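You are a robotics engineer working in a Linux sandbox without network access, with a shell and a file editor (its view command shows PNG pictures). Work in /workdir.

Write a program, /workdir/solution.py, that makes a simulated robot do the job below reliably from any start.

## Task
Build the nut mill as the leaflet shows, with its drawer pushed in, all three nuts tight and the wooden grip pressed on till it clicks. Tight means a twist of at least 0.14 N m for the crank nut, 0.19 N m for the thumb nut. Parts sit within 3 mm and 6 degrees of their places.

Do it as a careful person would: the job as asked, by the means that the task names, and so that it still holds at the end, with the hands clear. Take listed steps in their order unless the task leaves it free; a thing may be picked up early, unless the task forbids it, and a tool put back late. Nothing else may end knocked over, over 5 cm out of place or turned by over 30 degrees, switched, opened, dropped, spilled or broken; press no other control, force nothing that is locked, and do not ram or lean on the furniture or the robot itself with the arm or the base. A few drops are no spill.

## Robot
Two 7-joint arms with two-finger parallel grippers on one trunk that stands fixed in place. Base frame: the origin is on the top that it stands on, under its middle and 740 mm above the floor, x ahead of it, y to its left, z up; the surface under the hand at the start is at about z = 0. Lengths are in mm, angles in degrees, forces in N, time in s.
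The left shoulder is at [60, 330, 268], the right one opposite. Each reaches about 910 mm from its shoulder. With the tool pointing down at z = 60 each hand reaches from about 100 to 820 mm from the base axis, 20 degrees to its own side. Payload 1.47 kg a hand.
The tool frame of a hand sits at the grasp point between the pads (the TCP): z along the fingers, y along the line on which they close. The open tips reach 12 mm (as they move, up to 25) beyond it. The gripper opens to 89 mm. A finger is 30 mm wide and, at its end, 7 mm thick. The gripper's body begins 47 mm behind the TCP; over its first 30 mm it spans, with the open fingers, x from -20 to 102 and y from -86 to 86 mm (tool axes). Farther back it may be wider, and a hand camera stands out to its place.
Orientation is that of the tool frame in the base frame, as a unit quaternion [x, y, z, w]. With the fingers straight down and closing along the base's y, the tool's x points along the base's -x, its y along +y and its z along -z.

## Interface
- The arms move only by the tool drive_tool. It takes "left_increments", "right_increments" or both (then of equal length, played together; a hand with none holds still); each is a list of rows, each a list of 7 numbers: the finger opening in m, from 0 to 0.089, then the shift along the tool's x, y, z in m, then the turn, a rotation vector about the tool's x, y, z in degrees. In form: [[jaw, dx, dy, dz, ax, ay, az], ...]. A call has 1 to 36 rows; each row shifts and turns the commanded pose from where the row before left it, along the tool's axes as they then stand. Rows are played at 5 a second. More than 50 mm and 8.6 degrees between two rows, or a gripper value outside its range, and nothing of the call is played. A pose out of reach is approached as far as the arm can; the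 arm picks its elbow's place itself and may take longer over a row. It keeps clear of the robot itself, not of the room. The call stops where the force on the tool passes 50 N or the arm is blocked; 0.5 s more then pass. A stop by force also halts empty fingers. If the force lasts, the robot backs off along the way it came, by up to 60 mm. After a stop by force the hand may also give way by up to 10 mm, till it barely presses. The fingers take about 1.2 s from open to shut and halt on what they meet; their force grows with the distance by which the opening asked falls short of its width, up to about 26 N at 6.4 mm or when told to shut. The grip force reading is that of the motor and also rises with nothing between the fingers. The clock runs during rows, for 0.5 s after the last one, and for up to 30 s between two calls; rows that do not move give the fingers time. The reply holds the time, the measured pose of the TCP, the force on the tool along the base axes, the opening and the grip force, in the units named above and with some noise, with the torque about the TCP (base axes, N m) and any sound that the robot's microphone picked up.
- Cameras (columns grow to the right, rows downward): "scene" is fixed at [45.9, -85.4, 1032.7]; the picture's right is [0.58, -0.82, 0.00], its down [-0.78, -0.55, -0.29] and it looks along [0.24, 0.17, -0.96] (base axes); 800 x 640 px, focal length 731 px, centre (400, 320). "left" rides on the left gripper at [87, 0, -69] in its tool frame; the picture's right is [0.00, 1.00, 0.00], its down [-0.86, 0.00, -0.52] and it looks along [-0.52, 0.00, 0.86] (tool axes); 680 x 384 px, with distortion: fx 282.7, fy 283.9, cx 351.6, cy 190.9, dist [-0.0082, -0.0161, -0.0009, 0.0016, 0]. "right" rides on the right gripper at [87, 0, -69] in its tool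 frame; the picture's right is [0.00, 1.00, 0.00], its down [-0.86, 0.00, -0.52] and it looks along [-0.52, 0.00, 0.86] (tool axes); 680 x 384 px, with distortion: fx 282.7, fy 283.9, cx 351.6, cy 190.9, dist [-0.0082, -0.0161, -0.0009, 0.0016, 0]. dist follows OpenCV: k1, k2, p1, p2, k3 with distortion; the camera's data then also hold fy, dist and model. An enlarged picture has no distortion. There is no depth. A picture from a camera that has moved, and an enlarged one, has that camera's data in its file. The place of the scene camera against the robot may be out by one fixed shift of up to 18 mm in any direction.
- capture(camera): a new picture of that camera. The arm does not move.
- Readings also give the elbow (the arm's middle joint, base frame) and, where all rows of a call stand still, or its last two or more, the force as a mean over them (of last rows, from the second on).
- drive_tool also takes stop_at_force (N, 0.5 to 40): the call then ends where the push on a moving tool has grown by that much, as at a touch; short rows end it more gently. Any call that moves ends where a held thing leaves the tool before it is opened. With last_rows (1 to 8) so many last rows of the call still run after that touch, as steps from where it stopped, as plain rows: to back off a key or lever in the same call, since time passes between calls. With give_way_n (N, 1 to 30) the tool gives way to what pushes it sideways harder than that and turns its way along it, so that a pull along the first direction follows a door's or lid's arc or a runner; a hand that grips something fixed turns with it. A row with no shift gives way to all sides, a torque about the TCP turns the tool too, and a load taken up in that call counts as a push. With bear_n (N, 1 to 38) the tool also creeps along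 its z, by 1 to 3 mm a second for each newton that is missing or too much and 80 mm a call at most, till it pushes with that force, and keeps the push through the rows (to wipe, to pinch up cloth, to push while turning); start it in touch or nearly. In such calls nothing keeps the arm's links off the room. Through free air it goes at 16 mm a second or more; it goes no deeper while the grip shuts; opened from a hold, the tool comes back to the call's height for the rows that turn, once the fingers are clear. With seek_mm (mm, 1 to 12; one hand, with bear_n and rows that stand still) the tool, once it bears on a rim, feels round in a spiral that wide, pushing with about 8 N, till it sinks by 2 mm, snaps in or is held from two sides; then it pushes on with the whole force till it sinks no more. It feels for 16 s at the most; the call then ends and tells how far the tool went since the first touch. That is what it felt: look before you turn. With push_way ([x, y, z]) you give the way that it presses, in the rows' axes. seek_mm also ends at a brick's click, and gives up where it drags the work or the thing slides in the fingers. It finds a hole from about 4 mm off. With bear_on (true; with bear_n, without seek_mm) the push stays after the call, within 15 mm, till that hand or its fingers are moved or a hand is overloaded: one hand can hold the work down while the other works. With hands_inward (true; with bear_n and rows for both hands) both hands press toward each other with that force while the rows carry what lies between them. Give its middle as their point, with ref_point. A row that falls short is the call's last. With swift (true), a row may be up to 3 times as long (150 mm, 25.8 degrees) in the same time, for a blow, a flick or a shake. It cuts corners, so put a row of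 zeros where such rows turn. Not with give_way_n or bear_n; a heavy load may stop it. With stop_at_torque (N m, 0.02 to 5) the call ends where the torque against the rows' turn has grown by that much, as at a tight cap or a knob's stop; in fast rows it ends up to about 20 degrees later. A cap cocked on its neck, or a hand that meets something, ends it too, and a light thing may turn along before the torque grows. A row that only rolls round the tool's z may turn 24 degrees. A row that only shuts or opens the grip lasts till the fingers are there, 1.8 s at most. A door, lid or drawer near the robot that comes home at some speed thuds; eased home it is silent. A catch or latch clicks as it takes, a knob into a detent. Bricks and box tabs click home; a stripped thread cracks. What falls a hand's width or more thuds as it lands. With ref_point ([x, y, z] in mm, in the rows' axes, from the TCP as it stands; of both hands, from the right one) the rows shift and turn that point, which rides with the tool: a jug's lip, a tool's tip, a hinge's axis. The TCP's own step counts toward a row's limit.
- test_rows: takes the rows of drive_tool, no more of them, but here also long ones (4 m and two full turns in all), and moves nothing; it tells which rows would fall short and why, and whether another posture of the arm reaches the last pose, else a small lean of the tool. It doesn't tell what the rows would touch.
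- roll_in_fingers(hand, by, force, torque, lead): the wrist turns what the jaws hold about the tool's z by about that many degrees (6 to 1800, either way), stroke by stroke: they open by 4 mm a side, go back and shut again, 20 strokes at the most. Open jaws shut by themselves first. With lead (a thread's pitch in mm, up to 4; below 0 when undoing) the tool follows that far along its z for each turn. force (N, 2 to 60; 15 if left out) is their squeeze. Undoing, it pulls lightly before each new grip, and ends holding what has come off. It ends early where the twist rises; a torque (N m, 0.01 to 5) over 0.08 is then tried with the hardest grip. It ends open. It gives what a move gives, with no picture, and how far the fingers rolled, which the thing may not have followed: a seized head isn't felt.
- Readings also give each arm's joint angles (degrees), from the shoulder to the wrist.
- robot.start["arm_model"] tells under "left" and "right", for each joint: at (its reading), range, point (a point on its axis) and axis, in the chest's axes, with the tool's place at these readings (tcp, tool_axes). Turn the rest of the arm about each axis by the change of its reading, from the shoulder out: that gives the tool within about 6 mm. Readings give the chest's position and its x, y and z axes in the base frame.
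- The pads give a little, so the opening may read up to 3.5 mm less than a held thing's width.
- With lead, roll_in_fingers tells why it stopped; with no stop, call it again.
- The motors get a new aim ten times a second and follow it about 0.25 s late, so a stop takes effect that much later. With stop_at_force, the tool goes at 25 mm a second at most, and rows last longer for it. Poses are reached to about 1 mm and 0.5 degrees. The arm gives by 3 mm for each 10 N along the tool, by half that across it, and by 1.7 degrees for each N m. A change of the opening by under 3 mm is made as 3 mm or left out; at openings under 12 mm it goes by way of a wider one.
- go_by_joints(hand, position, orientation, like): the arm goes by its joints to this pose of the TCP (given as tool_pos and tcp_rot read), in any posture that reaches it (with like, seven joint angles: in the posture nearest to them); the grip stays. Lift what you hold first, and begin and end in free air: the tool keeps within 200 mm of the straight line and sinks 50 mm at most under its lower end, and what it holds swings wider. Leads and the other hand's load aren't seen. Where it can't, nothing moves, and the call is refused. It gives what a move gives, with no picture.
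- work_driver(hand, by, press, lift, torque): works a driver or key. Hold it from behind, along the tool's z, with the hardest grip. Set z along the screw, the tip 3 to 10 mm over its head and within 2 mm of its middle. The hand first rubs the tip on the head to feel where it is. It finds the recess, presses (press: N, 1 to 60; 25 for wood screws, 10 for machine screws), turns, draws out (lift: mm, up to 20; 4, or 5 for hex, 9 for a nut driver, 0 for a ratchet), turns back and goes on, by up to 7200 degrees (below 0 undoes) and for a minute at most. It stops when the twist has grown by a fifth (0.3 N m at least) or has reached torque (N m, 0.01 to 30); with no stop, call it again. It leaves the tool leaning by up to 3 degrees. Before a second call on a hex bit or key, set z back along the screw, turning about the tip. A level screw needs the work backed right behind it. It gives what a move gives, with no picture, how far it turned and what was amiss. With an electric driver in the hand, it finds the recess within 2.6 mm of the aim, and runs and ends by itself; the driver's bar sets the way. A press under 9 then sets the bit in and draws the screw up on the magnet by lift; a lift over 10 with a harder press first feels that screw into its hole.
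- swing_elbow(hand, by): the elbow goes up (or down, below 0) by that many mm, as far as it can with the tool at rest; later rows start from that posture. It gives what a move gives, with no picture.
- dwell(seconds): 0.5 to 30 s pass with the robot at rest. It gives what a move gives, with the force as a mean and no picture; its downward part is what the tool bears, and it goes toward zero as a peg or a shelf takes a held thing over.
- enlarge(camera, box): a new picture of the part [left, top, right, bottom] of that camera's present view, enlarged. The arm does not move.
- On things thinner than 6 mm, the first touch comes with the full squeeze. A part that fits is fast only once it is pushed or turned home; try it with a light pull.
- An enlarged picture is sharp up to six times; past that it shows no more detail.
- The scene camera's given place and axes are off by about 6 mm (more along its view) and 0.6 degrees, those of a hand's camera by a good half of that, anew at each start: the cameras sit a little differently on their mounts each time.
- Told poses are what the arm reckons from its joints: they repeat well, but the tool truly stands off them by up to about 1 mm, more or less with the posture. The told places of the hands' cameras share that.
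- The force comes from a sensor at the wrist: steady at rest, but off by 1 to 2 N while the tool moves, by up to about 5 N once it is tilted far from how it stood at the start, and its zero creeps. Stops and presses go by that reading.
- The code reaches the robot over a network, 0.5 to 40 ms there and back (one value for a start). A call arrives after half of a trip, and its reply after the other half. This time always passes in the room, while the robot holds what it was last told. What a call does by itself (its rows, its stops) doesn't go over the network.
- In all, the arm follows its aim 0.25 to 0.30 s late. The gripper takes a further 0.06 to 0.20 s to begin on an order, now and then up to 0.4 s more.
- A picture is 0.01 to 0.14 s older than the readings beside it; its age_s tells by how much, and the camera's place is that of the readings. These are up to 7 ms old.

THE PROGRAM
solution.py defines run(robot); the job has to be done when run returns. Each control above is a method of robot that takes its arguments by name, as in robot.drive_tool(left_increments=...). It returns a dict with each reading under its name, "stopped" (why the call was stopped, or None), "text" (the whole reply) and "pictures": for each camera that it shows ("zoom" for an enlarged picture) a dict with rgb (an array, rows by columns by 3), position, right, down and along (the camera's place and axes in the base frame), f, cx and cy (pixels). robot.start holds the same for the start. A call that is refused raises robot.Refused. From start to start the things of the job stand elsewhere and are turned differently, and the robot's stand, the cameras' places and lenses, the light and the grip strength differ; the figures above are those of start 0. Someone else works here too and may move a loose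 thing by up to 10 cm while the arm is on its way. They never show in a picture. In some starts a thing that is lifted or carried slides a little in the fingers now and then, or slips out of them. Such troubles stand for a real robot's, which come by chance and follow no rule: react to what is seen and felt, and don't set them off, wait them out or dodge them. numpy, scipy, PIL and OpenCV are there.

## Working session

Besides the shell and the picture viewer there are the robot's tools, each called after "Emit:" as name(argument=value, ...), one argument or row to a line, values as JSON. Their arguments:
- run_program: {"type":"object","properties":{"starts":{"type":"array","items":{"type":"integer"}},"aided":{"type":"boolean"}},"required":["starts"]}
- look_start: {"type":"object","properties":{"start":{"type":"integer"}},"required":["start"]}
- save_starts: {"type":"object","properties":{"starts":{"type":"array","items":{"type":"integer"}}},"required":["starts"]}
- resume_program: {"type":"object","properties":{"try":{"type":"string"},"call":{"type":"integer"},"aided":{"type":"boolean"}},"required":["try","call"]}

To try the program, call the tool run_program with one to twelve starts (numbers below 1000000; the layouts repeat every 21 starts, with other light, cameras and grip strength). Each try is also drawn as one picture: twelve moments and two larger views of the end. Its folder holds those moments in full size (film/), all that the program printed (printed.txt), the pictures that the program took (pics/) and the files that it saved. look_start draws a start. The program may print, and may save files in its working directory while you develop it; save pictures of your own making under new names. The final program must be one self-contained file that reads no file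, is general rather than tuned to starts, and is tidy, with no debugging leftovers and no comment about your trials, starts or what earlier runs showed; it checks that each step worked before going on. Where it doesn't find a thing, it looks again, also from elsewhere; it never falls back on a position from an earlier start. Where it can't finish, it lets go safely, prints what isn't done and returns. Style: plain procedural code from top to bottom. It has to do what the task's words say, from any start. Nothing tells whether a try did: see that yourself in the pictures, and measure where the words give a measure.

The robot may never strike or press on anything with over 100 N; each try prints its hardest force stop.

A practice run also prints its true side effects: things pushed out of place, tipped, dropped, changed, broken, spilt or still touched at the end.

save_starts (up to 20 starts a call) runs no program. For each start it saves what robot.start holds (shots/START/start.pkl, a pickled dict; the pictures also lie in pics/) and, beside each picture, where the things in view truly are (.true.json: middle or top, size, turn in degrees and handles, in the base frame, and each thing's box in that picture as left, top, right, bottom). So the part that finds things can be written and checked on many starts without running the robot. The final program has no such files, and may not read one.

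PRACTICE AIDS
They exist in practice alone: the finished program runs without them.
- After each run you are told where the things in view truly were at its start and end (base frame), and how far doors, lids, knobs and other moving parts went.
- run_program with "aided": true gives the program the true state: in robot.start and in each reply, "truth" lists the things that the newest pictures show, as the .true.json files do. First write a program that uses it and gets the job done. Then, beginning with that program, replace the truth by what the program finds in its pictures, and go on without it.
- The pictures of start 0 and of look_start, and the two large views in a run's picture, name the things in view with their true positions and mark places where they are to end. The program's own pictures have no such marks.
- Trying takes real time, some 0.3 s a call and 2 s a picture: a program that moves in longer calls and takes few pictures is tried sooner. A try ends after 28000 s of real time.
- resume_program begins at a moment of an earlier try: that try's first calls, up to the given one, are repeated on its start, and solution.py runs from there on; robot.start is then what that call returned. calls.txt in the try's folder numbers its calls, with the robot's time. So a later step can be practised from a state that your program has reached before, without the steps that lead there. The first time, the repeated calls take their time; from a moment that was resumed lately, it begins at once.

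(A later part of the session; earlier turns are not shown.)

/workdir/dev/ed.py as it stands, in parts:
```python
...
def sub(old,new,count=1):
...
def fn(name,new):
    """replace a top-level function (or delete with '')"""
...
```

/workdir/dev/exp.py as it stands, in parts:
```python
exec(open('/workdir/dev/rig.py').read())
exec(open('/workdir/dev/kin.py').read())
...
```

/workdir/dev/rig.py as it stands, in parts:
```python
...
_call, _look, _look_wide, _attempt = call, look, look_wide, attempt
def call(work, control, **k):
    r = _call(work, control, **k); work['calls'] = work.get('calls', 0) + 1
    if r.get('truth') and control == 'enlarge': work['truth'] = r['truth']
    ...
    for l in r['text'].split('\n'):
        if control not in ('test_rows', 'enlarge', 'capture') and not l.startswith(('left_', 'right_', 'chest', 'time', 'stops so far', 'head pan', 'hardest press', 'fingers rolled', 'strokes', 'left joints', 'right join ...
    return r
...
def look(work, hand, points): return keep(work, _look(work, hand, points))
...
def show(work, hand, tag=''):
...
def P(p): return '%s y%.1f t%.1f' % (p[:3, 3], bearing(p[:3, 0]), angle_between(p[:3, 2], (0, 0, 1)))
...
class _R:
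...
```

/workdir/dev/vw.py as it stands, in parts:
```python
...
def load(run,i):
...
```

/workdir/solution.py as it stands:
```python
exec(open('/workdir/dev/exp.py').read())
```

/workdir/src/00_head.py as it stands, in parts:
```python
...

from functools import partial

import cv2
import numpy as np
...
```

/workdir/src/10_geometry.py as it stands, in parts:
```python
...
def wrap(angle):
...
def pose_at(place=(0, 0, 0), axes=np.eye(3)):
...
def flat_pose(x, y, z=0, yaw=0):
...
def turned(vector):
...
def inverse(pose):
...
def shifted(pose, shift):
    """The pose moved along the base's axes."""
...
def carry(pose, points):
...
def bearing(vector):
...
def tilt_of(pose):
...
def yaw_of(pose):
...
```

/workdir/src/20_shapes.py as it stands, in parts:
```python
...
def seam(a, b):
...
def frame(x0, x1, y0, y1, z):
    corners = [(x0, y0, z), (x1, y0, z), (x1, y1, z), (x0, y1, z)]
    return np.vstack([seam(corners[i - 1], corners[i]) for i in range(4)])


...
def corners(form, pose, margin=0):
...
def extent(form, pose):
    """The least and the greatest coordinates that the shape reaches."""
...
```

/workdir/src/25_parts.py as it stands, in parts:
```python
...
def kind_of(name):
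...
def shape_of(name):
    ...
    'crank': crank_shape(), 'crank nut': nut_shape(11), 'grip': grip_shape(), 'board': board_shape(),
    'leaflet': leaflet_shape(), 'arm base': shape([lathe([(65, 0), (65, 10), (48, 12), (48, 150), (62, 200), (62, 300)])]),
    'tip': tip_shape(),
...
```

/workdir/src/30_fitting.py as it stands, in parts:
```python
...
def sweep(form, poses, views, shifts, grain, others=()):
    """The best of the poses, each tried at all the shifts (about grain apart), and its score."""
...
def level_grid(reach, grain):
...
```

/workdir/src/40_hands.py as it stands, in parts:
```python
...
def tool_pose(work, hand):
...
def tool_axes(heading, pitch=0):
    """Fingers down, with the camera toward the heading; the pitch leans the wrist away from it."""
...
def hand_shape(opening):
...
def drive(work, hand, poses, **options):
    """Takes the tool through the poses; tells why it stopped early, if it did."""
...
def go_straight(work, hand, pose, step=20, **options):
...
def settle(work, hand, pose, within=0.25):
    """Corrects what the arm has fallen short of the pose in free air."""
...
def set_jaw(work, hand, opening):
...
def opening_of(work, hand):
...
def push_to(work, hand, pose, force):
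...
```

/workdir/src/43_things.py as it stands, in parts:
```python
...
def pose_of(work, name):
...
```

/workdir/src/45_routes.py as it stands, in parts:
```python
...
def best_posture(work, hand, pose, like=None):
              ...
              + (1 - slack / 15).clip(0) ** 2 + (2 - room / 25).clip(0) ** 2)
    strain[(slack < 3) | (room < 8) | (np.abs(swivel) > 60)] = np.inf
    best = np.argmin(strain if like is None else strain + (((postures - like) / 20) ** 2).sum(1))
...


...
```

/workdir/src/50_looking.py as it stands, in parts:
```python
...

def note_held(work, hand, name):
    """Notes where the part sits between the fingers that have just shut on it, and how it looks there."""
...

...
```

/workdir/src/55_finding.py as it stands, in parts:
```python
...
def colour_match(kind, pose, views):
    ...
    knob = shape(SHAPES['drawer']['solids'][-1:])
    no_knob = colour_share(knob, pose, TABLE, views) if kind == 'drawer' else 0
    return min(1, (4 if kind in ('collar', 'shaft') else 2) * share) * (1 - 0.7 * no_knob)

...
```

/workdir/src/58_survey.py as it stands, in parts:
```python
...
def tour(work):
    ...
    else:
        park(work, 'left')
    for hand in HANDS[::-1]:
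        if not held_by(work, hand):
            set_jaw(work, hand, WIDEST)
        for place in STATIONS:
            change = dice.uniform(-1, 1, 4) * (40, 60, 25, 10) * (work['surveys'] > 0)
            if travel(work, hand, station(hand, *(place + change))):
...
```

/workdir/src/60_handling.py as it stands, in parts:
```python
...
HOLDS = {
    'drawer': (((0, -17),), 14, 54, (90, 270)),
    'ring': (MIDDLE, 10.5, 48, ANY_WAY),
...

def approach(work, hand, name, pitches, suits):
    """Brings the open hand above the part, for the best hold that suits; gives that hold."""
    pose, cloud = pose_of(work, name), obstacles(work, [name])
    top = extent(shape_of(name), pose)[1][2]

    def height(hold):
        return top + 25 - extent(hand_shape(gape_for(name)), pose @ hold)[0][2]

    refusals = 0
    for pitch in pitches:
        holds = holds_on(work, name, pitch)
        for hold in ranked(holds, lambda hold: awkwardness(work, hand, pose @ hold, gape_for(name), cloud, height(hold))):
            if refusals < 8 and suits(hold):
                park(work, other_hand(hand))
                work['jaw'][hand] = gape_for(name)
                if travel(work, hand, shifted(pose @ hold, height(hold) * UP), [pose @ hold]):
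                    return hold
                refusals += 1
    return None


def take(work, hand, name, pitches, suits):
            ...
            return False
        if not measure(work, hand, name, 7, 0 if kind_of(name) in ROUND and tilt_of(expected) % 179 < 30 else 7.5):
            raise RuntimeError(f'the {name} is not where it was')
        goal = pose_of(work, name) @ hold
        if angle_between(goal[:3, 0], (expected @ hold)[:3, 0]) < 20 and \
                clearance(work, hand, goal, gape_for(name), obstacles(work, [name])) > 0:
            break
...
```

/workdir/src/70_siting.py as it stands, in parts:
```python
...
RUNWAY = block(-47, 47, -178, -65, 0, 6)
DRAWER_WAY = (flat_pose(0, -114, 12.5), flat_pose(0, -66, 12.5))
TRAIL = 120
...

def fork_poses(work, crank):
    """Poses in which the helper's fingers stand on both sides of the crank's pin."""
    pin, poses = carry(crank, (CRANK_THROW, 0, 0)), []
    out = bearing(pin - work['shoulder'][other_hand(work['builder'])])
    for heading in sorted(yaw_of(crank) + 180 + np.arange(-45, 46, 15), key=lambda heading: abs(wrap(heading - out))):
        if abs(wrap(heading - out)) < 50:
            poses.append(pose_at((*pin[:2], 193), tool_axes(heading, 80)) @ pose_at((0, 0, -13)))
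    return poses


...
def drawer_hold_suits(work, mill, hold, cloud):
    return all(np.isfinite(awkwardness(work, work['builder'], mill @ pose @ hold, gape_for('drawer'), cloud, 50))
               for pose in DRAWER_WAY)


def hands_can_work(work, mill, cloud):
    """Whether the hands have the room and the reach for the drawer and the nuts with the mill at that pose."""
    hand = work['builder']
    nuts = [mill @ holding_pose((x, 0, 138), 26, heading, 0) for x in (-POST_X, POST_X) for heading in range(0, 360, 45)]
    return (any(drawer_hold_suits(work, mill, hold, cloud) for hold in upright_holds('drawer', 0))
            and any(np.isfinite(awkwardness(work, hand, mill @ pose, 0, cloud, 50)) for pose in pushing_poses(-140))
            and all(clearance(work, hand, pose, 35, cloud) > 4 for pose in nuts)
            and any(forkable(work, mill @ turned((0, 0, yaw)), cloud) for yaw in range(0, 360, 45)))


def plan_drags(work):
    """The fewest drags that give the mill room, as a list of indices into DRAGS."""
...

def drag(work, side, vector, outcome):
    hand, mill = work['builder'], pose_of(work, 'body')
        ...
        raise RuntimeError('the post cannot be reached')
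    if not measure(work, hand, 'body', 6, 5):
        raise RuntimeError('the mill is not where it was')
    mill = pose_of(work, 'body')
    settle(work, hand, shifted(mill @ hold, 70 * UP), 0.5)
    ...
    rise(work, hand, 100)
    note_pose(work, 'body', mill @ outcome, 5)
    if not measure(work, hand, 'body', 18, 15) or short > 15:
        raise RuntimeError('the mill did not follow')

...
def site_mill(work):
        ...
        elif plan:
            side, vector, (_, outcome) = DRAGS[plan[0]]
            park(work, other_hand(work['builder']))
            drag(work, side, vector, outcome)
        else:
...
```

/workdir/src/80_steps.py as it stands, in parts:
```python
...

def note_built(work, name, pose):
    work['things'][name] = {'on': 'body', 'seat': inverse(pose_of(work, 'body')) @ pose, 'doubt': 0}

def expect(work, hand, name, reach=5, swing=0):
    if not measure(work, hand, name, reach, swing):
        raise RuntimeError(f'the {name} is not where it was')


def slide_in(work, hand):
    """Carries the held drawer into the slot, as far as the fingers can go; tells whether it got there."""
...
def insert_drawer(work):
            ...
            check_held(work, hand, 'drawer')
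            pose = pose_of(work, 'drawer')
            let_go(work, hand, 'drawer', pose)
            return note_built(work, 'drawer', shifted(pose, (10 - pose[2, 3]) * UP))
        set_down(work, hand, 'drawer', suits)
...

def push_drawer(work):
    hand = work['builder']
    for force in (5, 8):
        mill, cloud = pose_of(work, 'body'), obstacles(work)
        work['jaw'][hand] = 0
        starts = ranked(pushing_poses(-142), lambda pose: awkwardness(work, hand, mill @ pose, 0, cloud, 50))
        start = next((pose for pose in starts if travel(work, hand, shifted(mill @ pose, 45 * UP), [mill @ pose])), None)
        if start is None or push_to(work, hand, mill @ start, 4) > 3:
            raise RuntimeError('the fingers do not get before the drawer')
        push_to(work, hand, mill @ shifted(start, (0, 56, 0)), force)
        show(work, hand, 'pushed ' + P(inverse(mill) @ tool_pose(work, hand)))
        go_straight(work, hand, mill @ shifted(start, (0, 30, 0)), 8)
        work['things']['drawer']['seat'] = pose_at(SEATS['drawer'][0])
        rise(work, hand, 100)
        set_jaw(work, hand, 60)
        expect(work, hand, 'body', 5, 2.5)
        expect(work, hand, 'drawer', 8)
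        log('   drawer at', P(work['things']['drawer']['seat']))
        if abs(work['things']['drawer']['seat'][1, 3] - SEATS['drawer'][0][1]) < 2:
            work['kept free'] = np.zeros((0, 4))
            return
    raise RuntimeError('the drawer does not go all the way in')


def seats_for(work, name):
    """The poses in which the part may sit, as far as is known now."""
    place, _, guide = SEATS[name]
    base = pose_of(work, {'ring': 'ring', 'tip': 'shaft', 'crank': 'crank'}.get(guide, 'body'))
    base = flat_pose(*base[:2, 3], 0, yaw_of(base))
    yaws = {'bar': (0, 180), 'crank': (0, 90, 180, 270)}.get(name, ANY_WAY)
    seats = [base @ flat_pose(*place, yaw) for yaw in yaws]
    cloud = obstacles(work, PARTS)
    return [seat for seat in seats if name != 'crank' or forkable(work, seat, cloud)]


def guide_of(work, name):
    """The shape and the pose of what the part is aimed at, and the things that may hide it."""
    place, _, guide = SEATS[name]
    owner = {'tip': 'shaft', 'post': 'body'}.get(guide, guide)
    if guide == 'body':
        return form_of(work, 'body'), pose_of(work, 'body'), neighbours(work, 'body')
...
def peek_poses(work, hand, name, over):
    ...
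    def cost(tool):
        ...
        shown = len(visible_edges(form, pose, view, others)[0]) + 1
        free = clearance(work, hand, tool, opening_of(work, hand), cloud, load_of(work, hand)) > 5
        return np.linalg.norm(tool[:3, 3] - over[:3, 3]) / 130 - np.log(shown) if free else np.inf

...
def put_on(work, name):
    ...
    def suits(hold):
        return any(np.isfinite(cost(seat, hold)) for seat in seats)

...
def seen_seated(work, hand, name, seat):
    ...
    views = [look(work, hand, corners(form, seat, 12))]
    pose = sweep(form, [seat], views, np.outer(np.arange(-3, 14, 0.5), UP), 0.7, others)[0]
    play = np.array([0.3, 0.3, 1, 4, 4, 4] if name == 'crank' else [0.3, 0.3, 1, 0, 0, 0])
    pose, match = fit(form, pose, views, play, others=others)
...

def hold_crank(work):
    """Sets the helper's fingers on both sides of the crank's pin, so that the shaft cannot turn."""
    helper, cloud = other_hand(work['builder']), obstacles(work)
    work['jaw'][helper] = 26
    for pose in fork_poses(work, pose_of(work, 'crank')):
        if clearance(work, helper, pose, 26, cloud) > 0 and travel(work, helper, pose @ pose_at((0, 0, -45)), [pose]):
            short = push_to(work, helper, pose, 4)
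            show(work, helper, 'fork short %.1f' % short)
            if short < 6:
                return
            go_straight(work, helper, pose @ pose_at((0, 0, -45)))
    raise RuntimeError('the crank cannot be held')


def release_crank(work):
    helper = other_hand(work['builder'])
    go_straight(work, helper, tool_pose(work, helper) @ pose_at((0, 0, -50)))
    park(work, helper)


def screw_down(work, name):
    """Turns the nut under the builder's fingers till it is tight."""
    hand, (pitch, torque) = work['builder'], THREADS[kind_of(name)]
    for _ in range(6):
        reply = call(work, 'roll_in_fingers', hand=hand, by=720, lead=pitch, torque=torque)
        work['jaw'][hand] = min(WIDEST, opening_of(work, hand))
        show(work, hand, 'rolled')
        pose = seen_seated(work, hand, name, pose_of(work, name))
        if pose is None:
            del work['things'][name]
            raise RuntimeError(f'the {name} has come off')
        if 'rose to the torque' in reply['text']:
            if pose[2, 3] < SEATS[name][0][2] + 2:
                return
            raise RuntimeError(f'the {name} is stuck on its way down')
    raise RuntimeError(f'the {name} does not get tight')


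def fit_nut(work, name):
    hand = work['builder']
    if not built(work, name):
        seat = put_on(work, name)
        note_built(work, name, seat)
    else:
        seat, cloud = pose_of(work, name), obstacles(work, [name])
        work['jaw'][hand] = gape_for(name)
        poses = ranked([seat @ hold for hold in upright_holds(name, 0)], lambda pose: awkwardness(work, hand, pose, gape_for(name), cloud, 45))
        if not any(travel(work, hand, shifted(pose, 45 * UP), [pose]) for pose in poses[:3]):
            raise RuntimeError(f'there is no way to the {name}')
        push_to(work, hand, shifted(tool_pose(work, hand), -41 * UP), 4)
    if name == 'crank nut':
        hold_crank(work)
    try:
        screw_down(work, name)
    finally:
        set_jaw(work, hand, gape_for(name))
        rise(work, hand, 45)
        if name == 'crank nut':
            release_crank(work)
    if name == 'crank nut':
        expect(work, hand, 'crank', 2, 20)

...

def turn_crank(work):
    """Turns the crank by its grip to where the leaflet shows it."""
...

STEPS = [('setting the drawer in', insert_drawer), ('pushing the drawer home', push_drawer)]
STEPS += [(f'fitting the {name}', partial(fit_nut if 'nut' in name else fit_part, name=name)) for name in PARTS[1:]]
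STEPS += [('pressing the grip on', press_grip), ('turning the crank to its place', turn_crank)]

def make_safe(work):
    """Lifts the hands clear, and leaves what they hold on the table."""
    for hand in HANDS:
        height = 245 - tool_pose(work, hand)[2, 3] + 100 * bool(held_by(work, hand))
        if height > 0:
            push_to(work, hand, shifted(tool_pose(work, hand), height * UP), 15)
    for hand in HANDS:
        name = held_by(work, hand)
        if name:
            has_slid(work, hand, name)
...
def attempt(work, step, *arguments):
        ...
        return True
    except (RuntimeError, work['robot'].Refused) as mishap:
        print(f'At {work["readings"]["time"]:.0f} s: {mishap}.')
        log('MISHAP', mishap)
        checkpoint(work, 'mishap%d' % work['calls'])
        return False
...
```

```bash
cd /workdir; python - <<'E'
import sys; sys.path.insert(0,'/workdir/dev')
from ed import *
sub("""                clearance(work, hand, goal, gape_for(name), obstacles(work, [name])) > 0:""","""                fits(work, hand, goal, gape_for(name), obstacles(work, [name])):""")
fn('fork_poses','''
def fork_poses(work, crank):
    """Poses in which the helper's fingers stand on both sides of the crank's pin, the straightest first."""
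    pin = carry(crank, (CRANK_THROW, 0, 0))
    out = bearing(pin - work['shoulder'][other_hand(work['builder'])])
    headings = [yaw_of(crank) + 180 + aside for aside in (0, -15, 15, -30, 30, -45, 45)]
    return [pose_at((*pin[:2], 189.5), tool_axes(heading, 80)) @ pose_at((0, 0, -6))
            for heading in headings if abs(wrap(heading - out)) < 50]
''')
fn('forkable','''
def fork_cost(work, pose, cloud):
    return max(awkwardness(work, other_hand(work['builder']), pose @ pose_at((0, 0, back)), 26, cloud) for back in (0, -50))


def forkable(work, crank, cloud):
    return any(fork_cost(work, pose, cloud) < 6 for pose in fork_poses(work, crank))
''')
sub("""    return all(np.isfinite(awkwardness(work, work['builder'], mill @ pose @ hold, gape_for('drawer'), cloud, 50))
               for pose in DRAWER_WAY)""","""    return all(fits(work, work['builder'], mill @ pose @ hold, gape_for('drawer'), cloud, 50) for pose in DRAWER_WAY)""")
fn('hands_can_work','''
def hands_can_work(work, mill, cloud):
    """Whether the hands have the room and the reach for the drawer and the nuts with the mill at that pose."""
    hand = work['builder']
    nuts = [[mill @ holding_pose((x, 0, 138), 26, heading, 0) for heading in range(0, 360, 45)] for x in (-POST_X, POST_X)]
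    return (any(drawer_hold_suits(work, mill, hold, cloud) for hold in upright_holds('drawer', 0))
            and any(fits(work, hand, mill @ pose, 0, cloud, 50) for pose in pushing_poses(-140))
            and all(hand_room(work, pose, 35, cloud) > 4 for poses in nuts for pose in poses)
            and all(any(awkwardness(work, hand, pose, 35, cloud) < 4 for pose in poses) for poses in nuts)
            and any(forkable(work, mill @ turned((0, 0, yaw)), cloud) for yaw in range(0, 360, 45)))
''')
sub("""        free = clearance(work, hand, tool, opening_of(work, hand), cloud, load_of(work, hand)) > 5
        return np.linalg.norm(tool[:3, 3] - over[:3, 3]) / 130 - np.log(shown) if free else np.inf""","""        strain = awkwardness(work, hand, tool, opening_of(work, hand), cloud, load=load_of(work, hand))
        return np.linalg.norm(tool[:3, 3] - over[:3, 3]) / 130 - np.log(shown) + strain / 5""")
sub("""        return any(np.isfinite(cost(seat, hold)) for seat in seats)""","""        return any(np.isfinite(cost(seat, hold)) for seat in seats)""")
fn('hold_crank','''
def hold_crank(work):
    """Sets the helper's fingers on both sides of the crank's pin, so that the shaft cannot turn."""
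    helper, cloud = other_hand(work['builder']), obstacles(work, ['crank'])
    work['jaw'][helper] = 26
    for pose in ranked(fork_poses(work, pose_of(work, 'crank')), lambda pose: fork_cost(work, pose, cloud)):
        if travel(work, helper, pose @ pose_at((0, 0, -50)), [pose]):
            settle(work, helper, pose @ pose_at((0, 0, -40)), 0.5)
            short = push_to(work, helper, pose, 4)
            show(work, helper, 'fork short %.1f' % short)
            if short < 6:
                return set_jaw(work, helper, 13)
            go_straight(work, helper, pose @ pose_at((0, 0, -50)))
    raise RuntimeError('the crank cannot be held')
''')
sub("""    helper = other_hand(work['builder'])
    go_straight(work, helper, tool_pose(work, helper) @ pose_at((0, 0, -50)))""","""    helper = other_hand(work['builder'])
    set_jaw(work, helper, 26)
    go_straight(work, helper, tool_pose(work, helper) @ pose_at((0, 0, -50)))""")
# drawer
sub("'drawer': (((0, -17),), 14","'drawer': (((0, -18.5),), 14")
sub("flat_pose(0, -66, 12.5))","flat_pose(0, -59, 12.5))")
sub("""    no_knob = colour_share(knob, pose, TABLE, views) if kind == 'drawer' else 0
    return min(1, (4 if kind in ('collar', 'shaft') else 2) * share) * (1 - 0.7 * no_knob)""","""    knob_seen = colour_share(knob, pose, BRASS, views) - colour_share(knob, pose, TABLE, views) if kind == 'drawer' else 1
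    return min(1, (4 if kind in ('collar', 'shaft') else 2) * share) * np.clip(0.7 + 0.8 * knob_seen, 0.2, 1)""")
sub("""    if not measure(work, hand, 'body', 18, 15) or short > 15:
        raise RuntimeError('the mill did not follow')""","""    expect(work, hand, 'body', 18, 15)""")
sub("""    if not measure(work, hand, 'body', 6, 5):
        raise RuntimeError('the mill is not where it was')
""","""    expect(work, hand, 'body', 6, 5)
""")
sub("""    note_pose(work, 'body', mill @ outcome, 5)
""","""    note_pose(work, 'body', mill @ drag_outcome(side, vector * (1 - short / np.linalg.norm(vector)))[-1], 5)
""")
sub("def drag(work, side, vector, outcome):","def drag(work, side, vector):")
sub("""            side, vector, (_, outcome) = DRAGS[plan[0]]
            park(work, other_hand(work['builder']))
            drag(work, side, vector, outcome)""","""            park(work, other_hand(work['builder']))
            drag(work, *DRAGS[plan[0]][:2])""")
fn('expect','')
sub("def note_held(work",'''def expect(work, hand, name, reach=5, swing=0):
    if not measure(work, hand, name, reach, swing):
        raise RuntimeError(f'the {name} is not where it was')


def note_held(work''')
sub("""        if not measure(work, hand, name, 7, 0 if kind_of(name) in ROUND and tilt_of(expected) % 179 < 30 else 7.5):
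            raise RuntimeError(f'the {name} is not where it was')
""","""        expect(work, hand, name, 7, 0 if kind_of(name) in ROUND and tilt_of(expected) % 179 < 30 else 7.5)
""")
E
sed -i "s/ and 'changed by as much' not in l: log/ and ('changed by as much' not in l or k.get('stop_at_force', 0) > 10): log/" dev/rig.py
cat > dev/t4.py <<'E'
exec(open('/workdir/dev/rig.py').read())
log=print
s=pickle.load(open('/workdir/shots/2/start.pkl','rb')); r=_R(); r.start=s
work=begin(r); work['table']=np.array([[-55,-720],[750,910.]])
rng=np.random.default_rng(0); t=time.time(); worst=0; n=0
for i in range(500):
    h=HANDS[i%2]; pose=pose_at((rng.uniform(100,600),side_of(h)*rng.uniform(-100,700),rng.uniform(20,300)),tool_axes(rng.uniform(0,360),rng.uniform(-30,80)))
    q,sw=postures_for(work,h,pose)
    if len(q): worst=max(worst,np.abs(arm_at(work,h,q)[0]-pose).max())
    n+=np.isfinite(best_posture(work,h,pose)[1])
print(worst,n,(time.time()-t)/500)
for h in HANDS: print(arm_at(work,h,[joints_of(work,h)])[0][0]-tool_pose(work,h), best_posture(work,h,tool_pose(work,h)), joints_of(work,h))
cloud=obstacles(work)
for d,b in ((83,-59),(102,81),(120,0),(150,-80),(200,0)):
  for pitch in (0,15,-15,30,-30,45,60,75):
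    c=[(awkwardness(work,'left',flat_pose(60,330,0,b)@holding_pose((d,0,3),28,hd,pitch),37,cloud,40),hd) for hd in range(-180,180,15)]
    print(d,pitch,[(hd,round(float(x),1)) for x,hd in sorted(c)[:6] if np.isfinite(x)])
E
python dev/t4.py
```

```text
1.8815171642927453e-11 459 0.0023910484313964843
[[-0.   0.   0.   0.9]
 [ 0.   0.  -0.  -0.2]
 [-0.  -0.   0.   0.2]
 [ 0.   0.   0.   0. ]] (array([-88.4, -14.7,  -0.5, 125.4,   0. ,  69.3,  91.3]), np.float64(0.24292503072129357)) [-87.8 -14.7  -0.9 125.4  -0.1  69.3  91.3]
[[-0.   0.  -0.   0.4]
 [ 0.   0.   0.  -0.5]
 [ 0.   0.   0.  -0.2]
 [ 0.   0.   0.   0. ]] (array([  42.6,   13.3,   -0. ,   93.3,    0. ,   73.3, -137.5]), np.float64(1.2518538610023735)) [  36.3   13.4    7.1   93.4   -1.7   73.3 -136.3]
83 0 []
83 15 []
83 -15 []
83 30 []
83 -30 [(0, 3.5), (15, 4.4), (-15, 4.5), (30, 7.3), (-30, 7.8)]
83 45 []
83 60 [(-180, 4.4), (-165, 4.5), (165, 4.8), (-150, 5.5), (150, 7.3), (-135, 14.6)]
83 75 []
102 0 []
102 15 []
102 -15 [(0, 6.5), (15, 6.5), (-15, 6.6), (30, 6.8), (45, 7.0), (-30, 7.1)]
102 30 [(-120, 3.8), (120, 3.8)]
102 -30 [(0, 1.0), (-15, 1.2), (15, 1.2), (30, 1.5), (-30, 1.6), (-45, 2.4)]
102 45 [(-135, 3.6), (-120, 3.6), (120, 3.6), (135, 3.6), (-150, 3.8), (150, 3.9)]
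102 60 [(-135, 3.5), (135, 3.5), (120, 3.5), (-120, 3.6), (-105, 3.6), (-150, 3.6)]
102 75 []
120 0 [(30, 6.0), (-30, 6.0), (0, 6.9), (15, 8.7), (-15, 8.7), (-90, 14.0)]
120 15 [(-120, 3.6), (120, 3.6), (135, 4.5), (-135, 4.5), (105, 5.7), (-105, 5.7)]
120 -15 [(60, 6.0), (-60, 6.0), (-30, 6.0), (30, 6.0), (-45, 6.0), (45, 6.0)]
120 30 [(-120, 3.1), (120, 3.1), (105, 3.4), (-105, 3.4), (-135, 3.4), (135, 3.4)]
120 -30 [(0, 0.7), (-15, 0.8), (15, 0.8), (-30, 0.9), (30, 0.9), (-45, 1.0)]
120 45 [(-105, 3.0), (105, 3.0), (-120, 3.1), (120, 3.1), (135, 3.3), (-135, 3.3)]
120 60 [(105, 3.0), (-105, 3.0), (120, 3.2), (-120, 3.2), (-90, 3.3), (90, 3.3)]
120 75 []
150 0 [(-135, 3.8), (-120, 3.8), (-105, 3.8), (-90, 3.8), (-75, 3.8), (-60, 3.9)]
150 15 [(-75, 2.8), (-60, 2.9), (60, 2.9), (-90, 2.9), (-105, 3.0), (75, 3.1)]
150 -15 [(0, 2.4), (-15, 2.9), (15, 2.9), (30, 3.9), (-30, 3.9), (120, 4.2)]
150 30 [(75, 2.5), (-75, 2.5), (-90, 2.7), (-60, 2.7), (60, 2.7), (-105, 2.9)]
150 -30 [(15, 0.6), (30, 0.6), (45, 0.7), (60, 0.9), (0, 1.0), (75, 1.2)]
150 45 [(-75, 2.5), (75, 2.6), (-90, 2.7), (-60, 2.7), (60, 2.8), (-105, 2.9)]
150 60 [(-75, 2.7), (75, 2.7), (-90, 2.8), (-60, 2.9), (60, 2.9), (-105, 2.9)]
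150 75 []
200 0 [(-165, 4.3), (165, 4.3), (-150, 4.3), (150, 4.3), (-180, 4.3), (-135, 4.3)]
200 15 [(105, 2.3), (-105, 2.3), (-30, 2.3), (30, 2.3), (120, 2.3), (-120, 2.3)]
200 -15 [(0, 0.6), (15, 0.6), (-15, 0.6), (30, 0.7), (-30, 0.7), (-45, 0.8)]
200 30 [(-60, 2.0), (60, 2.0), (-45, 2.2), (45, 2.2), (-75, 2.3), (75, 2.3)]
200 -30 [(0, 0.6), (45, 0.6), (-45, 0.6), (60, 0.6), (-60, 0.6), (-30, 0.7)]
200 45 [(45, 2.0), (-45, 2.0), (-60, 2.1), (60, 2.1), (-75, 2.3), (75, 2.3)]
200 60 [(-45, 2.0), (-60, 2.2), (-75, 2.4), (75, 2.4), (-90, 2.6), (90, 2.6)]
200 75 []
```

```bash
cd /workdir; python - <<'E'
import sys; sys.path.insert(0,'/workdir/dev')
from ed import *
sub("(np.abs(swivel) > 60)] = np.inf","(np.abs(swivel) > 60) | (np.abs(postures[:, 4]) > 135)] = np.inf")
sub("(48, 12), (48, 150), (62, 200), (62, 300)","(48, 12), (48, 40), (60, 60), (64, 300)")
fn('approach','''
def approach(work, hand, name, pitches, suits):
    """Brings the open hand above the part, for the best hold that suits; gives that hold."""
    pose, cloud, opening = pose_of(work, name), obstacles(work, [name]), gape_for(name)
    top = extent(shape_of(name), pose)[1][2]

    def height(hold):
        return top + 25 - extent(hand_shape(opening), pose @ hold)[0][2]

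    def cost(hold):
        return awkwardness(work, hand, pose @ hold, opening, cloud, height(hold)) + (180 - tilt_of(pose @ hold)) / 12

    holds = ranked([hold for pitch in pitches for hold in holds_on(work, name, pitch)], cost)
    for hold in islice(filter(suits, holds), 6):
        park(work, other_hand(hand))
        work['jaw'][hand] = opening
        if travel(work, hand, shifted(pose @ hold, height(hold) * UP), [pose @ hold]):
            return hold
    return None
''')
sub("from functools import partial\n","from functools import partial\nfrom itertools import islice\n")
sub("""    else:
        park(work, 'left')
    for hand in HANDS[::-1]:
        if not held_by(work, hand):
            set_jaw(work, hand, WIDEST)
""","""    else:
        for hand in HANDS:
            park(work, hand)
    for hand in HANDS[::-1]:
        if not held_by(work, hand):
            work['jaw'][hand] = WIDEST
""")
fn('push_drawer','''
def push_drawer(work):
    """Pushes the drawer home by its knob."""
    hand = work['builder']
    for force in (5, 8):
        mill, cloud = pose_of(work, 'body'), obstacles(work)
        work['jaw'][hand] = 0
        starts = [start for y in (-160, -138) for start in ranked(pushing_poses(y), lambda pose: awkwardness(work, hand, mill @ pose, 0, cloud, 50))]
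        start = next((pose for pose in starts if travel(work, hand, shifted(mill @ pose, 45 * UP), [mill @ pose])), None)
        if start is None or push_to(work, hand, mill @ start, 4) > 3:
            del work['things']['drawer']
            raise RuntimeError('the fingers do not get before the drawer')
        home = shifted(start, (0, -86 - start[1, 3], 0))
        push_to(work, hand, mill @ home, force)
        show(work, hand, 'pushed ' + P(inverse(mill) @ tool_pose(work, hand)))
        go_straight(work, hand, mill @ shifted(home, (0, -26, 0)), 8)
        note_built(work, 'drawer', mill @ pose_at(SEATS['drawer'][0]))
        rise(work, hand, 100)
        set_jaw(work, hand, 60)
        expect(work, hand, 'body', 5, 2.5)
        if not measure(work, hand, 'drawer', 8):
            break
        log('   drawer at', P(work['things']['drawer']['seat']))
        if abs(work['things']['drawer']['seat'][1, 3] - SEATS['drawer'][0][1]) < 2:
            return
    del work['things']['drawer']
    raise RuntimeError('the drawer is not seen all the way in')


def in_slot(work):
    """Whether the drawer has entered its slot; one that is seen nowhere is looked for there."""
    if 'drawer' not in work['things']:
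        return True
    pose = inverse(pose_of(work, 'body')) @ pose_of(work, 'drawer')
    return abs(pose[0, 3]) < 8 and -112 < pose[1, 3] < 0 and abs(yaw_of(pose)) < 15


def fit_drawer(work):
    if not in_slot(work):
        insert_drawer(work)
    work['things'].pop('drawer', None)
    note_built(work, 'drawer', pose_of(work, 'body') @ DRAWER_WAY[1])
    push_drawer(work)
    work['kept free'] = np.zeros((0, 4))
''')
sub("""            pose = pose_of(work, 'drawer')
            let_go(work, hand, 'drawer', pose)
            return note_built(work, 'drawer', shifted(pose, (10 - pose[2, 3]) * UP))""","""            return let_go(work, hand, 'drawer', pose_of(work, 'drawer'))""")
sub("""    work['things'].pop('drawer', None)
    note_built""","""    note_built""")
sub("STEPS = [('setting the drawer in', insert_drawer), ('pushing the drawer home', push_drawer)]","STEPS = [('fitting the drawer', fit_drawer)]")
sub("""    pose = sweep(form, [seat], views, np.outer(np.arange(-3, 14, 0.5), UP), 0.7, others)[0]
    play = np.array([0.3, 0.3, 1, 4, 4, 4] if name == 'crank' else [0.3, 0.3, 1, 0, 0, 0])""","""    shifts = [z * UP + aside * tool_pose(work, hand)[:3, 1] for z in np.arange(-3, 14, 0.5) for aside in np.arange(-2, 2.1, 0.5)]
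    pose = sweep(form, [seat], views, np.array(shifts), 0.7, others)[0]
    play = np.array([0.3, 0.3, 1, 4, 4, 4] if name == 'crank' else [0.3, 0.3, 1, 0, 0, 0])""")
fn('screw_down','''
def screw_down(work, name):
    """Turns the nut under the builder's fingers till it is tight."""
    hand, (pitch, torque) = work['builder'], THREADS[kind_of(name)]
    centred = tool_pose(work, hand)
    for _ in range(6):
        reply = call(work, 'roll_in_fingers', hand=hand, by=720, lead=pitch, torque=torque)
        work['jaw'][hand] = min(WIDEST, opening_of(work, hand))
        show(work, hand, 'rolled')
        pose = seen_seated(work, hand, name, pose_of(work, name))
        if pose is None:
            del work['things'][name]
            raise RuntimeError(f'the {name} is not seen on its thread')
        if 'rose to the torque' in reply['text']:
            if pose[2, 3] < SEATS[name][0][2] + 2:
                return
            raise RuntimeError(f'the {name} is stuck on its way down')
        tool = tool_pose(work, hand)
        height = max(tool[2, 3], (pose_of(work, name) @ upright_holds(name, 0)[0])[2, 3])
        settle(work, hand, pose_at((*centred[:2, 3], height), tool_axes(yaw_of(tool))), 0.4)
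    raise RuntimeError(f'the {name} does not get tight')


def find_crank(work):
    """Looks which way the crank points."""
    hand, form, others = work['builder'], SHAPES['crank'], neighbours(work, 'crank')
    hub = pose_of(work, 'crank')[:3, 3]
    out, circle = bearing(hub - work['shoulder'][hand]), hub + rim(95, 20)[:, :3]
    for roll in (0, 100, -100):
        if go_to_see(work, hand, circle, out + roll, (-50, 0, 80)):
            views = [look(work, hand, circle)]
            poses = [flat_pose(*hub, yaw) @ turned((0, sag, 0)) for yaw in range(0, 360, 3) for sag in (0, 6)]
            pose = sweep(form, poses, views, level_grid(3, 1.5), 1.5, others)[0]
            pose, match = fit(form, pose, views, np.array([0.5, 0.5, 0.5, 1, 1, 2]), others=others)
            log('   crank', P(pose), '%.2f' % match)
            if match * colour_match('crank', pose, views) > 0.2:
                turn = flat_pose(*hub, yaw_of(pose)) @ inverse(flat_pose(*hub, yaw_of(pose_of(work, 'crank'))))
                for name in ('shaft', 'grip') if built(work, 'grip') else ('shaft',):
                    note_pose(work, name, turn @ pose_of(work, name))
                return note_pose(work, 'crank', pose)
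    raise RuntimeError('the crank is not to be seen')


def turn_crank(work, turn):
    """Turns the crank by its grip, or by its pin as long as that is bare."""
    hand, crank = work['builder'], pose_of(work, 'crank')
    tips, width = (188, 26) if built(work, 'grip') else (174, 8)
    spots = [carry(flat_pose(*crank[:2, 3], 0, yaw_of(crank) + angle), (CRANK_THROW, 0, tips))
             for angle in np.linspace(0, turn, int(abs(turn) / 4) + 2)]
    cloud, opening = obstacles(work, ['grip', 'crank']), width + 12
    arcs = [[holding_pose(spot, width, heading, 0) for spot in spots] for heading in ANY_WAY]
    work['jaw'][hand] = opening
    for arc in ranked(arcs, lambda arc: max(awkwardness(work, hand, pose, opening, cloud) for pose in arc[::4] + arc[-1:]))[:4]:
        if travel(work, hand, shifted(arc[0], 45 * UP), arc[::4] + arc[-1:]):
            if push_to(work, hand, arc[0], 4) > 3:
                raise RuntimeError('something is in the way of the fingers at the crank')
            set_jaw(work, hand, 0)
            stopped = drive(work, hand, arc[1:] + arc[-1:], stop_at_force=12)
            show(work, hand, 'turned %.0f %s' % (turn, stopped))
            set_jaw(work, hand, opening)
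            rise(work, hand, 50)
            return find_crank(work)
    raise RuntimeError('there is no way to turn the crank')


def return_to_nut(work, name):
    """Sets the open fingers round a nut that stands on its thread."""
    hand = work['builder']
    if name == 'crank nut':
        find_crank(work)
        cloud, crank = obstacles(work, PARTS), pose_of(work, 'crank')
        turn = next((turn for turn in sorted(range(-180, 180, 30), key=abs) if forkable(work, crank @ turned((0, 0, turn)), cloud)), 0)
        if turn:
            turn_crank(work, turn)
    seat, cloud = pose_of(work, name), obstacles(work, [name])
    work['jaw'][hand] = gape_for(name)
    poses = ranked([seat @ hold for hold in upright_holds(name, 0)], lambda pose: awkwardness(work, hand, pose, gape_for(name), cloud, 45))
    if not any(travel(work, hand, shifted(pose, 45 * UP), [pose]) for pose in poses[:3]):
        raise RuntimeError(f'there is no way to the {name}')
    push_to(work, hand, shifted(tool_pose(work, hand), -41 * UP), 4)
''')
fn('fit_nut','''
def fit_nut(work, name):
    hand = work['builder']
    if name not in work['things']:
        seats = seats_for(work, name)[:1]
        find_on_mill(work, name, seats)
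        note_built(work, name, seats[0])
    if built(work, name):
        return_to_nut(work, name)
    else:
        note_built(work, name, put_on(work, name))
    try:
        if name == 'crank nut':
            hold_crank(work)
        screw_down(work, name)
    finally:
        set_jaw(work, hand, gape_for(name))
        rise(work, hand, 45)
        if opening_of(work, other_hand(hand)) < 20:
            release_crank(work)
    if name == 'crank nut':
        find_crank(work)
''')
s=open('/workdir/src/80_steps.py').read()
i=s.index('def turn_crank(work):'); j=s.index('STEPS = [')
s=s[:i]+'''def point_crank(work):
    """Turns the crank to where the leaflet shows it."""
    find_crank(work)
    for _ in range(4):
        turn = wrap(yaw_of(pose_of(work, 'body')) + CRANK_YAW - yaw_of(pose_of(work, 'crank')))
        if abs(turn) < 2:
            return
        turn_crank(work, turn)
    raise RuntimeError('the crank does not stay where it is turned to')


'''+s[j:]
s=s.replace("('turning the crank to its place', turn_crank)","('turning the crank to its place', point_crank)")
open('/workdir/src/80_steps.py','w').write(s)
sub("""        height = 245 - tool_pose(work, hand)[2, 3] + 100 * bool(held_by(work, hand))
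        if height > 0:
            push_to(work, hand, shifted(tool_pose(work, hand), height * UP), 15)""","""        if tool_pose(work, hand)[2, 3] < 250:
            push_to(work, hand, shifted(tool_pose(work, hand), 70 * UP), 15)""")
sub("except (RuntimeError, work['robot'].Refused) as mishap:","except Exception as mishap:")
sub("        log('MISHAP', mishap)\n","        log('MISHAP', mishap if isinstance(mishap, RuntimeError) else traceback.format_exc())\n")
E
python - <<'E'
s=open('/workdir/dev/rig.py').read()
s=s.replace("def call(work, control, **k):\n","T0 = time.time(); CAP = 3300\ndef call(work, control, **k):\n    if time.time() - T0 > CAP: raise SystemExit('real time cap')\n")
open('/workdir/dev/rig.py','w').write(s)
E
cat > dev/lint.py <<'E'
import ast,glob,builtins
src=''.join(open(f).read() for f in sorted(glob.glob('/workdir/src/[0-9]*.py'))); t=ast.parse(src)
top=set(dir(builtins))|{'log','show','P','checkpoint','truth_of','traceback'}; defs=[]
def stores(n): 
    s={x.id for x in ast.walk(n) if isinstance(x,ast.Name) and isinstance(x.ctx,ast.Store)}|{x.arg for x in ast.walk(n) if isinstance(x,ast.arg)}|{x.name for x in ast.walk(n) if isinstance(x,(ast.FunctionDef,ast.ExceptHandler))}
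    return s|{(a.asname or a.name) for x in ast.walk(n) if isinstance(x,(ast.Import,ast.ImportFrom)) for a in x.names}
for n in t.body:
    new={n.name} if isinstance(n,ast.FunctionDef) else stores(n); top|=new
    if isinstance(n,ast.FunctionDef) or isinstance(n,ast.Assign): defs+=[x for x in new if x.isupper() or isinstance(n,ast.FunctionDef)]
used=[x.id for x in ast.walk(t) if isinstance(x,ast.Name) and isinstance(x.ctx,ast.Load)]
for n in t.body:
    loc=stores(n)
    for x in ast.walk(n):
        if isinstance(x,ast.Name) and x.id not in top|loc: print('undefined',x.id,getattr(n,'name',''))
    if isinstance(n,ast.FunctionDef):
        for x in loc&set(defs)-{n.name}: print('shadows',x,'in',n.name)
print('unused',[d for d in defs if d not in used and d!='run'],'dups',{d for d in defs if defs.count(d)>1},'lines',src.count('\n'))
E
python dev/lint.py; echo "exec(open('/workdir/dev/rig.py').read())" > solution.py
```

```text
shadows corners in frame
unused ['shortest_turn'] dups set() lines 2366
```

```bash
cd /workdir; python - <<'E'
import sys; sys.path.insert(0,'/workdir/dev')
from ed import *
fn('shortest_turn','')
sub("""    corners = [(x0, y0, z), (x1, y0, z), (x1, y1, z), (x0, y1, z)]
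    return np.vstack([seam(corners[i - 1], corners[i]) for i in range(4)])""","""    ends = [(x0, y0, z), (x1, y0, z), (x1, y1, z), (x0, y1, z)]
    return np.vstack([seam(ends[i - 1], ends[i]) for i in range(4)])""")
E
python dev/lint.py; sed -i 's/CAP = 3300/CAP = 420/' dev/rig.py; free -m
```

```text
unused [] dups set() lines 2360
               total        used        free      shared  buff/cache   available
Mem:            3984         337        3640          13         240        3647
Swap:              0           0           0
```

Emit:
run_program(
  starts=[2,3,16],
  aided=true,
)

```text
start 2: the program crashed; ended at 348 s after 284 calls; force stops 0; side effects: mill spacer1 is still touched; picture: runs/034_start2/film.png
truly, at the start (base frame, mm): mill body middle [390.0, 449.0, 73.0], turned -78.0 degrees; meal drawer middle [242.0, 536.0, 19.0], turned -179.0 degrees; burr ring middle [193.0, 783.0, 12.0], turned -106.0 degrees; cone shaft middle [486.0, 213.0, 73.0], turned -91.0 degrees; brass hopper middle [346.0, 685.0, 26.0], turned 55.0 degrees; bridge bar middle [441.0, 213.0, 23.0], turned -91.0 degrees; nylon bush middle [377.0, 576.0, 5.0], turned -120.0 degrees; knurled collar middle [103.0, 258.0, 8.0], turned 175.0 degrees; crank arm middle [305.0, 233.0, 16.0], turned 101.0 degrees; long spacer middle [459.0, 595.0, 30.0], turned 102.0 degrees; long spacer middle [396.0, 845.0, 30.0], turned 60.0 degrees; wooden grip middle [259.0, 386.0, 12.0], turned -41.0 degrees; crank nut middle [192.0, 398.0, 9.0], turned -15.0 degrees; thumb nut middle [512.0, 351.0, 9.0], turned -72.0 degrees; thumb nut middle [289.0, 138.0, 9.0], turned 50.0 degrees; kulfi mould middle [321.0, 26.0, 43.0], turned 90.0 degrees
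truly, at the end (base frame, mm): mill body middle [390.0, 449.0, 73.0], turned -78.0 degrees; meal drawer middle [371.0, 445.0, 29.0], turned -78.0 degrees; burr ring middle [390.0, 449.0, 76.0], turned -94.0 degrees; cone shaft middle [390.0, 449.0, 119.0], turned -110.0 degrees; brass hopper middle [391.0, 449.0, 96.0], turned 67.0 degrees; bridge bar middle [441.0, 213.0, 23.0], turned -91.0 degrees; nylon bush middle [377.0, 576.0, 5.0], turned -120.0 degrees; knurled collar middle [103.0, 258.0, 8.0], turned 175.0 degrees; crank arm middle [305.0, 233.0, 16.0], turned 101.0 degrees; long spacer middle [459.0, 595.0, 30.0], turned 102.0 degrees; long spacer middle [395.0, 845.0, 136.0], turned 60.0 degrees; wooden grip middle [190.0, 630.0, 20.0], turned -135.0 degrees; crank nut middle [192.0, 398.0, 9.0], turned -15.0 degrees; thumb nut middle [512.0, 351.0, 9.0], turned -72.0 degrees; thumb nut middle [289.0, 138.0, 9.0], turned 50.0 degrees; bamboo stick middle [428.0, -505.0, 74.0], turned 90.0 degrees
At 343 s: high - low < 0.
real time cap

start 3: the program ran to its end; ended at 246 s after 403 calls; force stops 0; side effects: none; picture: runs/034_start3/film.png
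truly, at the start (base frame, mm): mill body middle [557.0, 407.0, 73.0], turned -6.0 degrees; meal drawer middle [333.0, 84.0, 19.0], turned 48.0 degrees; burr ring middle [320.0, 245.0, 12.0], turned -84.0 degrees; cone shaft middle [479.0, -146.0, 73.0], turned -97.0 degrees; brass hopper middle [294.0, 378.0, 26.0], turned -115.0 degrees; bridge bar middle [435.0, -141.0, 23.0], turned -97.0 degrees; nylon bush middle [230.0, -32.0, 5.0], turned 20.0 degrees; knurled collar middle [264.0, -242.0, 8.0], turned 103.0 degrees; crank arm middle [205.0, -11.0, 16.0], turned 65.0 degrees; long spacer middle [451.0, 228.0, 30.0], turned 77.0 degrees; long spacer middle [401.0, 219.0, 30.0], turned 128.0 degrees; wooden grip middle [237.0, -128.0, 12.0], turned 144.0 degrees; crank nut middle [215.0, -185.0, 9.0], turned -98.0 degrees; thumb nut middle [431.0, 42.0, 9.0], turned -10.0 degrees; thumb nut middle [315.0, -79.0, 9.0], turned -117.0 degrees; leaflet middle [647.0, 60.0, 135.0], turned -90.0 degrees
truly, at the end (base frame, mm): mill body middle [557.0, 407.0, 73.0], turned -6.0 degrees; meal drawer middle [333.0, 84.0, 19.0], turned 48.0 degrees; burr ring middle [320.0, 245.0, 12.0], turned -84.0 degrees; cone shaft middle [479.0, -146.0, 73.0], turned -97.0 degrees; brass hopper middle [294.0, 378.0, 26.0], turned -115.0 degrees; bridge bar middle [435.0, -141.0, 23.0], turned -97.0 degrees; nylon bush middle [230.0, -32.0, 5.0], turned 20.0 degrees; knurled collar middle [264.0, -242.0, 8.0], turned 103.0 degrees; crank arm middle [205.0, -11.0, 16.0], turned 65.0 degrees; long spacer middle [451.0, 228.0, 30.0], turned 77.0 degrees; long spacer middle [401.0, 219.0, 30.0], turned 128.0 degrees; wooden grip middle [237.0, -128.0, 12.0], turned 144.0 degrees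; crank nut middle [215.0, -185.0, 9.0], turned -98.0 degrees; thumb nut middle [431.0, 42.0, 9.0], turned -10.0 degrees; thumb nut middle [315.0, -79.0, 9.0], turned -117.0 degrees; kulfi mould middle [321.0, -530.0, 43.0], turned 90.0 degrees
At 56 s: high - low < 0.
At 102 s: high - low < 0.
At 153 s: high - low < 0.
At 197 s: high - low < 0.
At 243 s: high - low < 0.
Not done: fitting the drawer, fitting the ring, fitting the shaft, fitting the hopper, fitting the spacer 1, fitting the spacer 2, fitting the bar, fitting the thumb nut 1, fitting the thumb nut 2, fitting the bush, fitting the collar, fitting the crank, fitting the crank nut, fitting the grip, pressing the grip on, turning the crank to its place

start 16: the program crashed; ended at 348 s after 308 calls; force stops 0; side effects: mill spacer1 is still touched; picture: runs/034_start16/film.png
truly, at the start (base frame, mm): mill body middle [412.0, 319.0, 73.0], turned 113.0 degrees; meal drawer middle [187.0, 397.0, 19.0], turned 91.0 degrees; burr ring middle [281.0, 156.0, 12.0], turned -38.0 degrees; cone shaft middle [478.0, 44.0, 73.0], turned -97.0 degrees; brass hopper middle [588.0, 586.0, 26.0], turned 101.0 degrees; bridge bar middle [433.0, 49.0, 23.0], turned -97.0 degrees; nylon bush middle [129.0, 195.0, 5.0], turned -154.0 degrees; knurled collar middle [599.0, -17.0, 8.0], turned -87.0 degrees; crank arm middle [481.0, -61.0, 16.0], turned 177.0 degrees; long spacer middle [474.0, 497.0, 30.0], turned 144.0 degrees; long spacer middle [459.0, 563.0, 30.0], turned -17.0 degrees; wooden grip middle [218.0, -61.0, 12.0], turned 119.0 degrees; crank nut middle [246.0, 229.0, 9.0], turned -65.0 degrees; thumb nut middle [109.0, 250.0, 9.0], turned -46.0 degrees; thumb nut middle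 [189.0, 303.0, 9.0], turned 152.0 degrees; leaflet middle [647.0, -480.0, 135.0], turned -90.0 degrees
truly, at the end (base frame, mm): mill body middle [389.0, 307.0, 73.0], turned 130.0 degrees; meal drawer middle [405.0, 318.0, 29.0], turned 130.0 degrees; burr ring middle [389.0, 307.0, 76.0], turned 2.0 degrees; cone shaft middle [389.0, 306.0, 119.0], turned -65.0 degrees; brass hopper middle [389.0, 308.0, 96.0], turned 21.0 degrees; bridge bar middle [433.0, 49.0, 23.0], turned -97.0 degrees; nylon bush middle [129.0, 195.0, 5.0], turned -154.0 degrees; knurled collar middle [599.0, -17.0, 8.0], turned -87.0 degrees; crank arm middle [481.0, -61.0, 16.0], turned 177.0 degrees; long spacer middle [474.0, 497.0, 30.0], turned 144.0 degrees; long spacer middle [458.0, 562.0, 192.0], turned -16.0 degrees; wooden grip middle [218.0, -61.0, 12.0], turned 119.0 degrees; crank nut middle [246.0, 229.0, 9.0], turned -65.0 degrees; thumb nut middle [109.0, 250.0, 9.0], turned -46.0 degrees; thumb nut middle [189.0, 303.0, 9.0], turned 152.0 degrees; kulfi stand base middle [378.0, -480.0, 44.0], turned -90.0 degrees
real time cap
```

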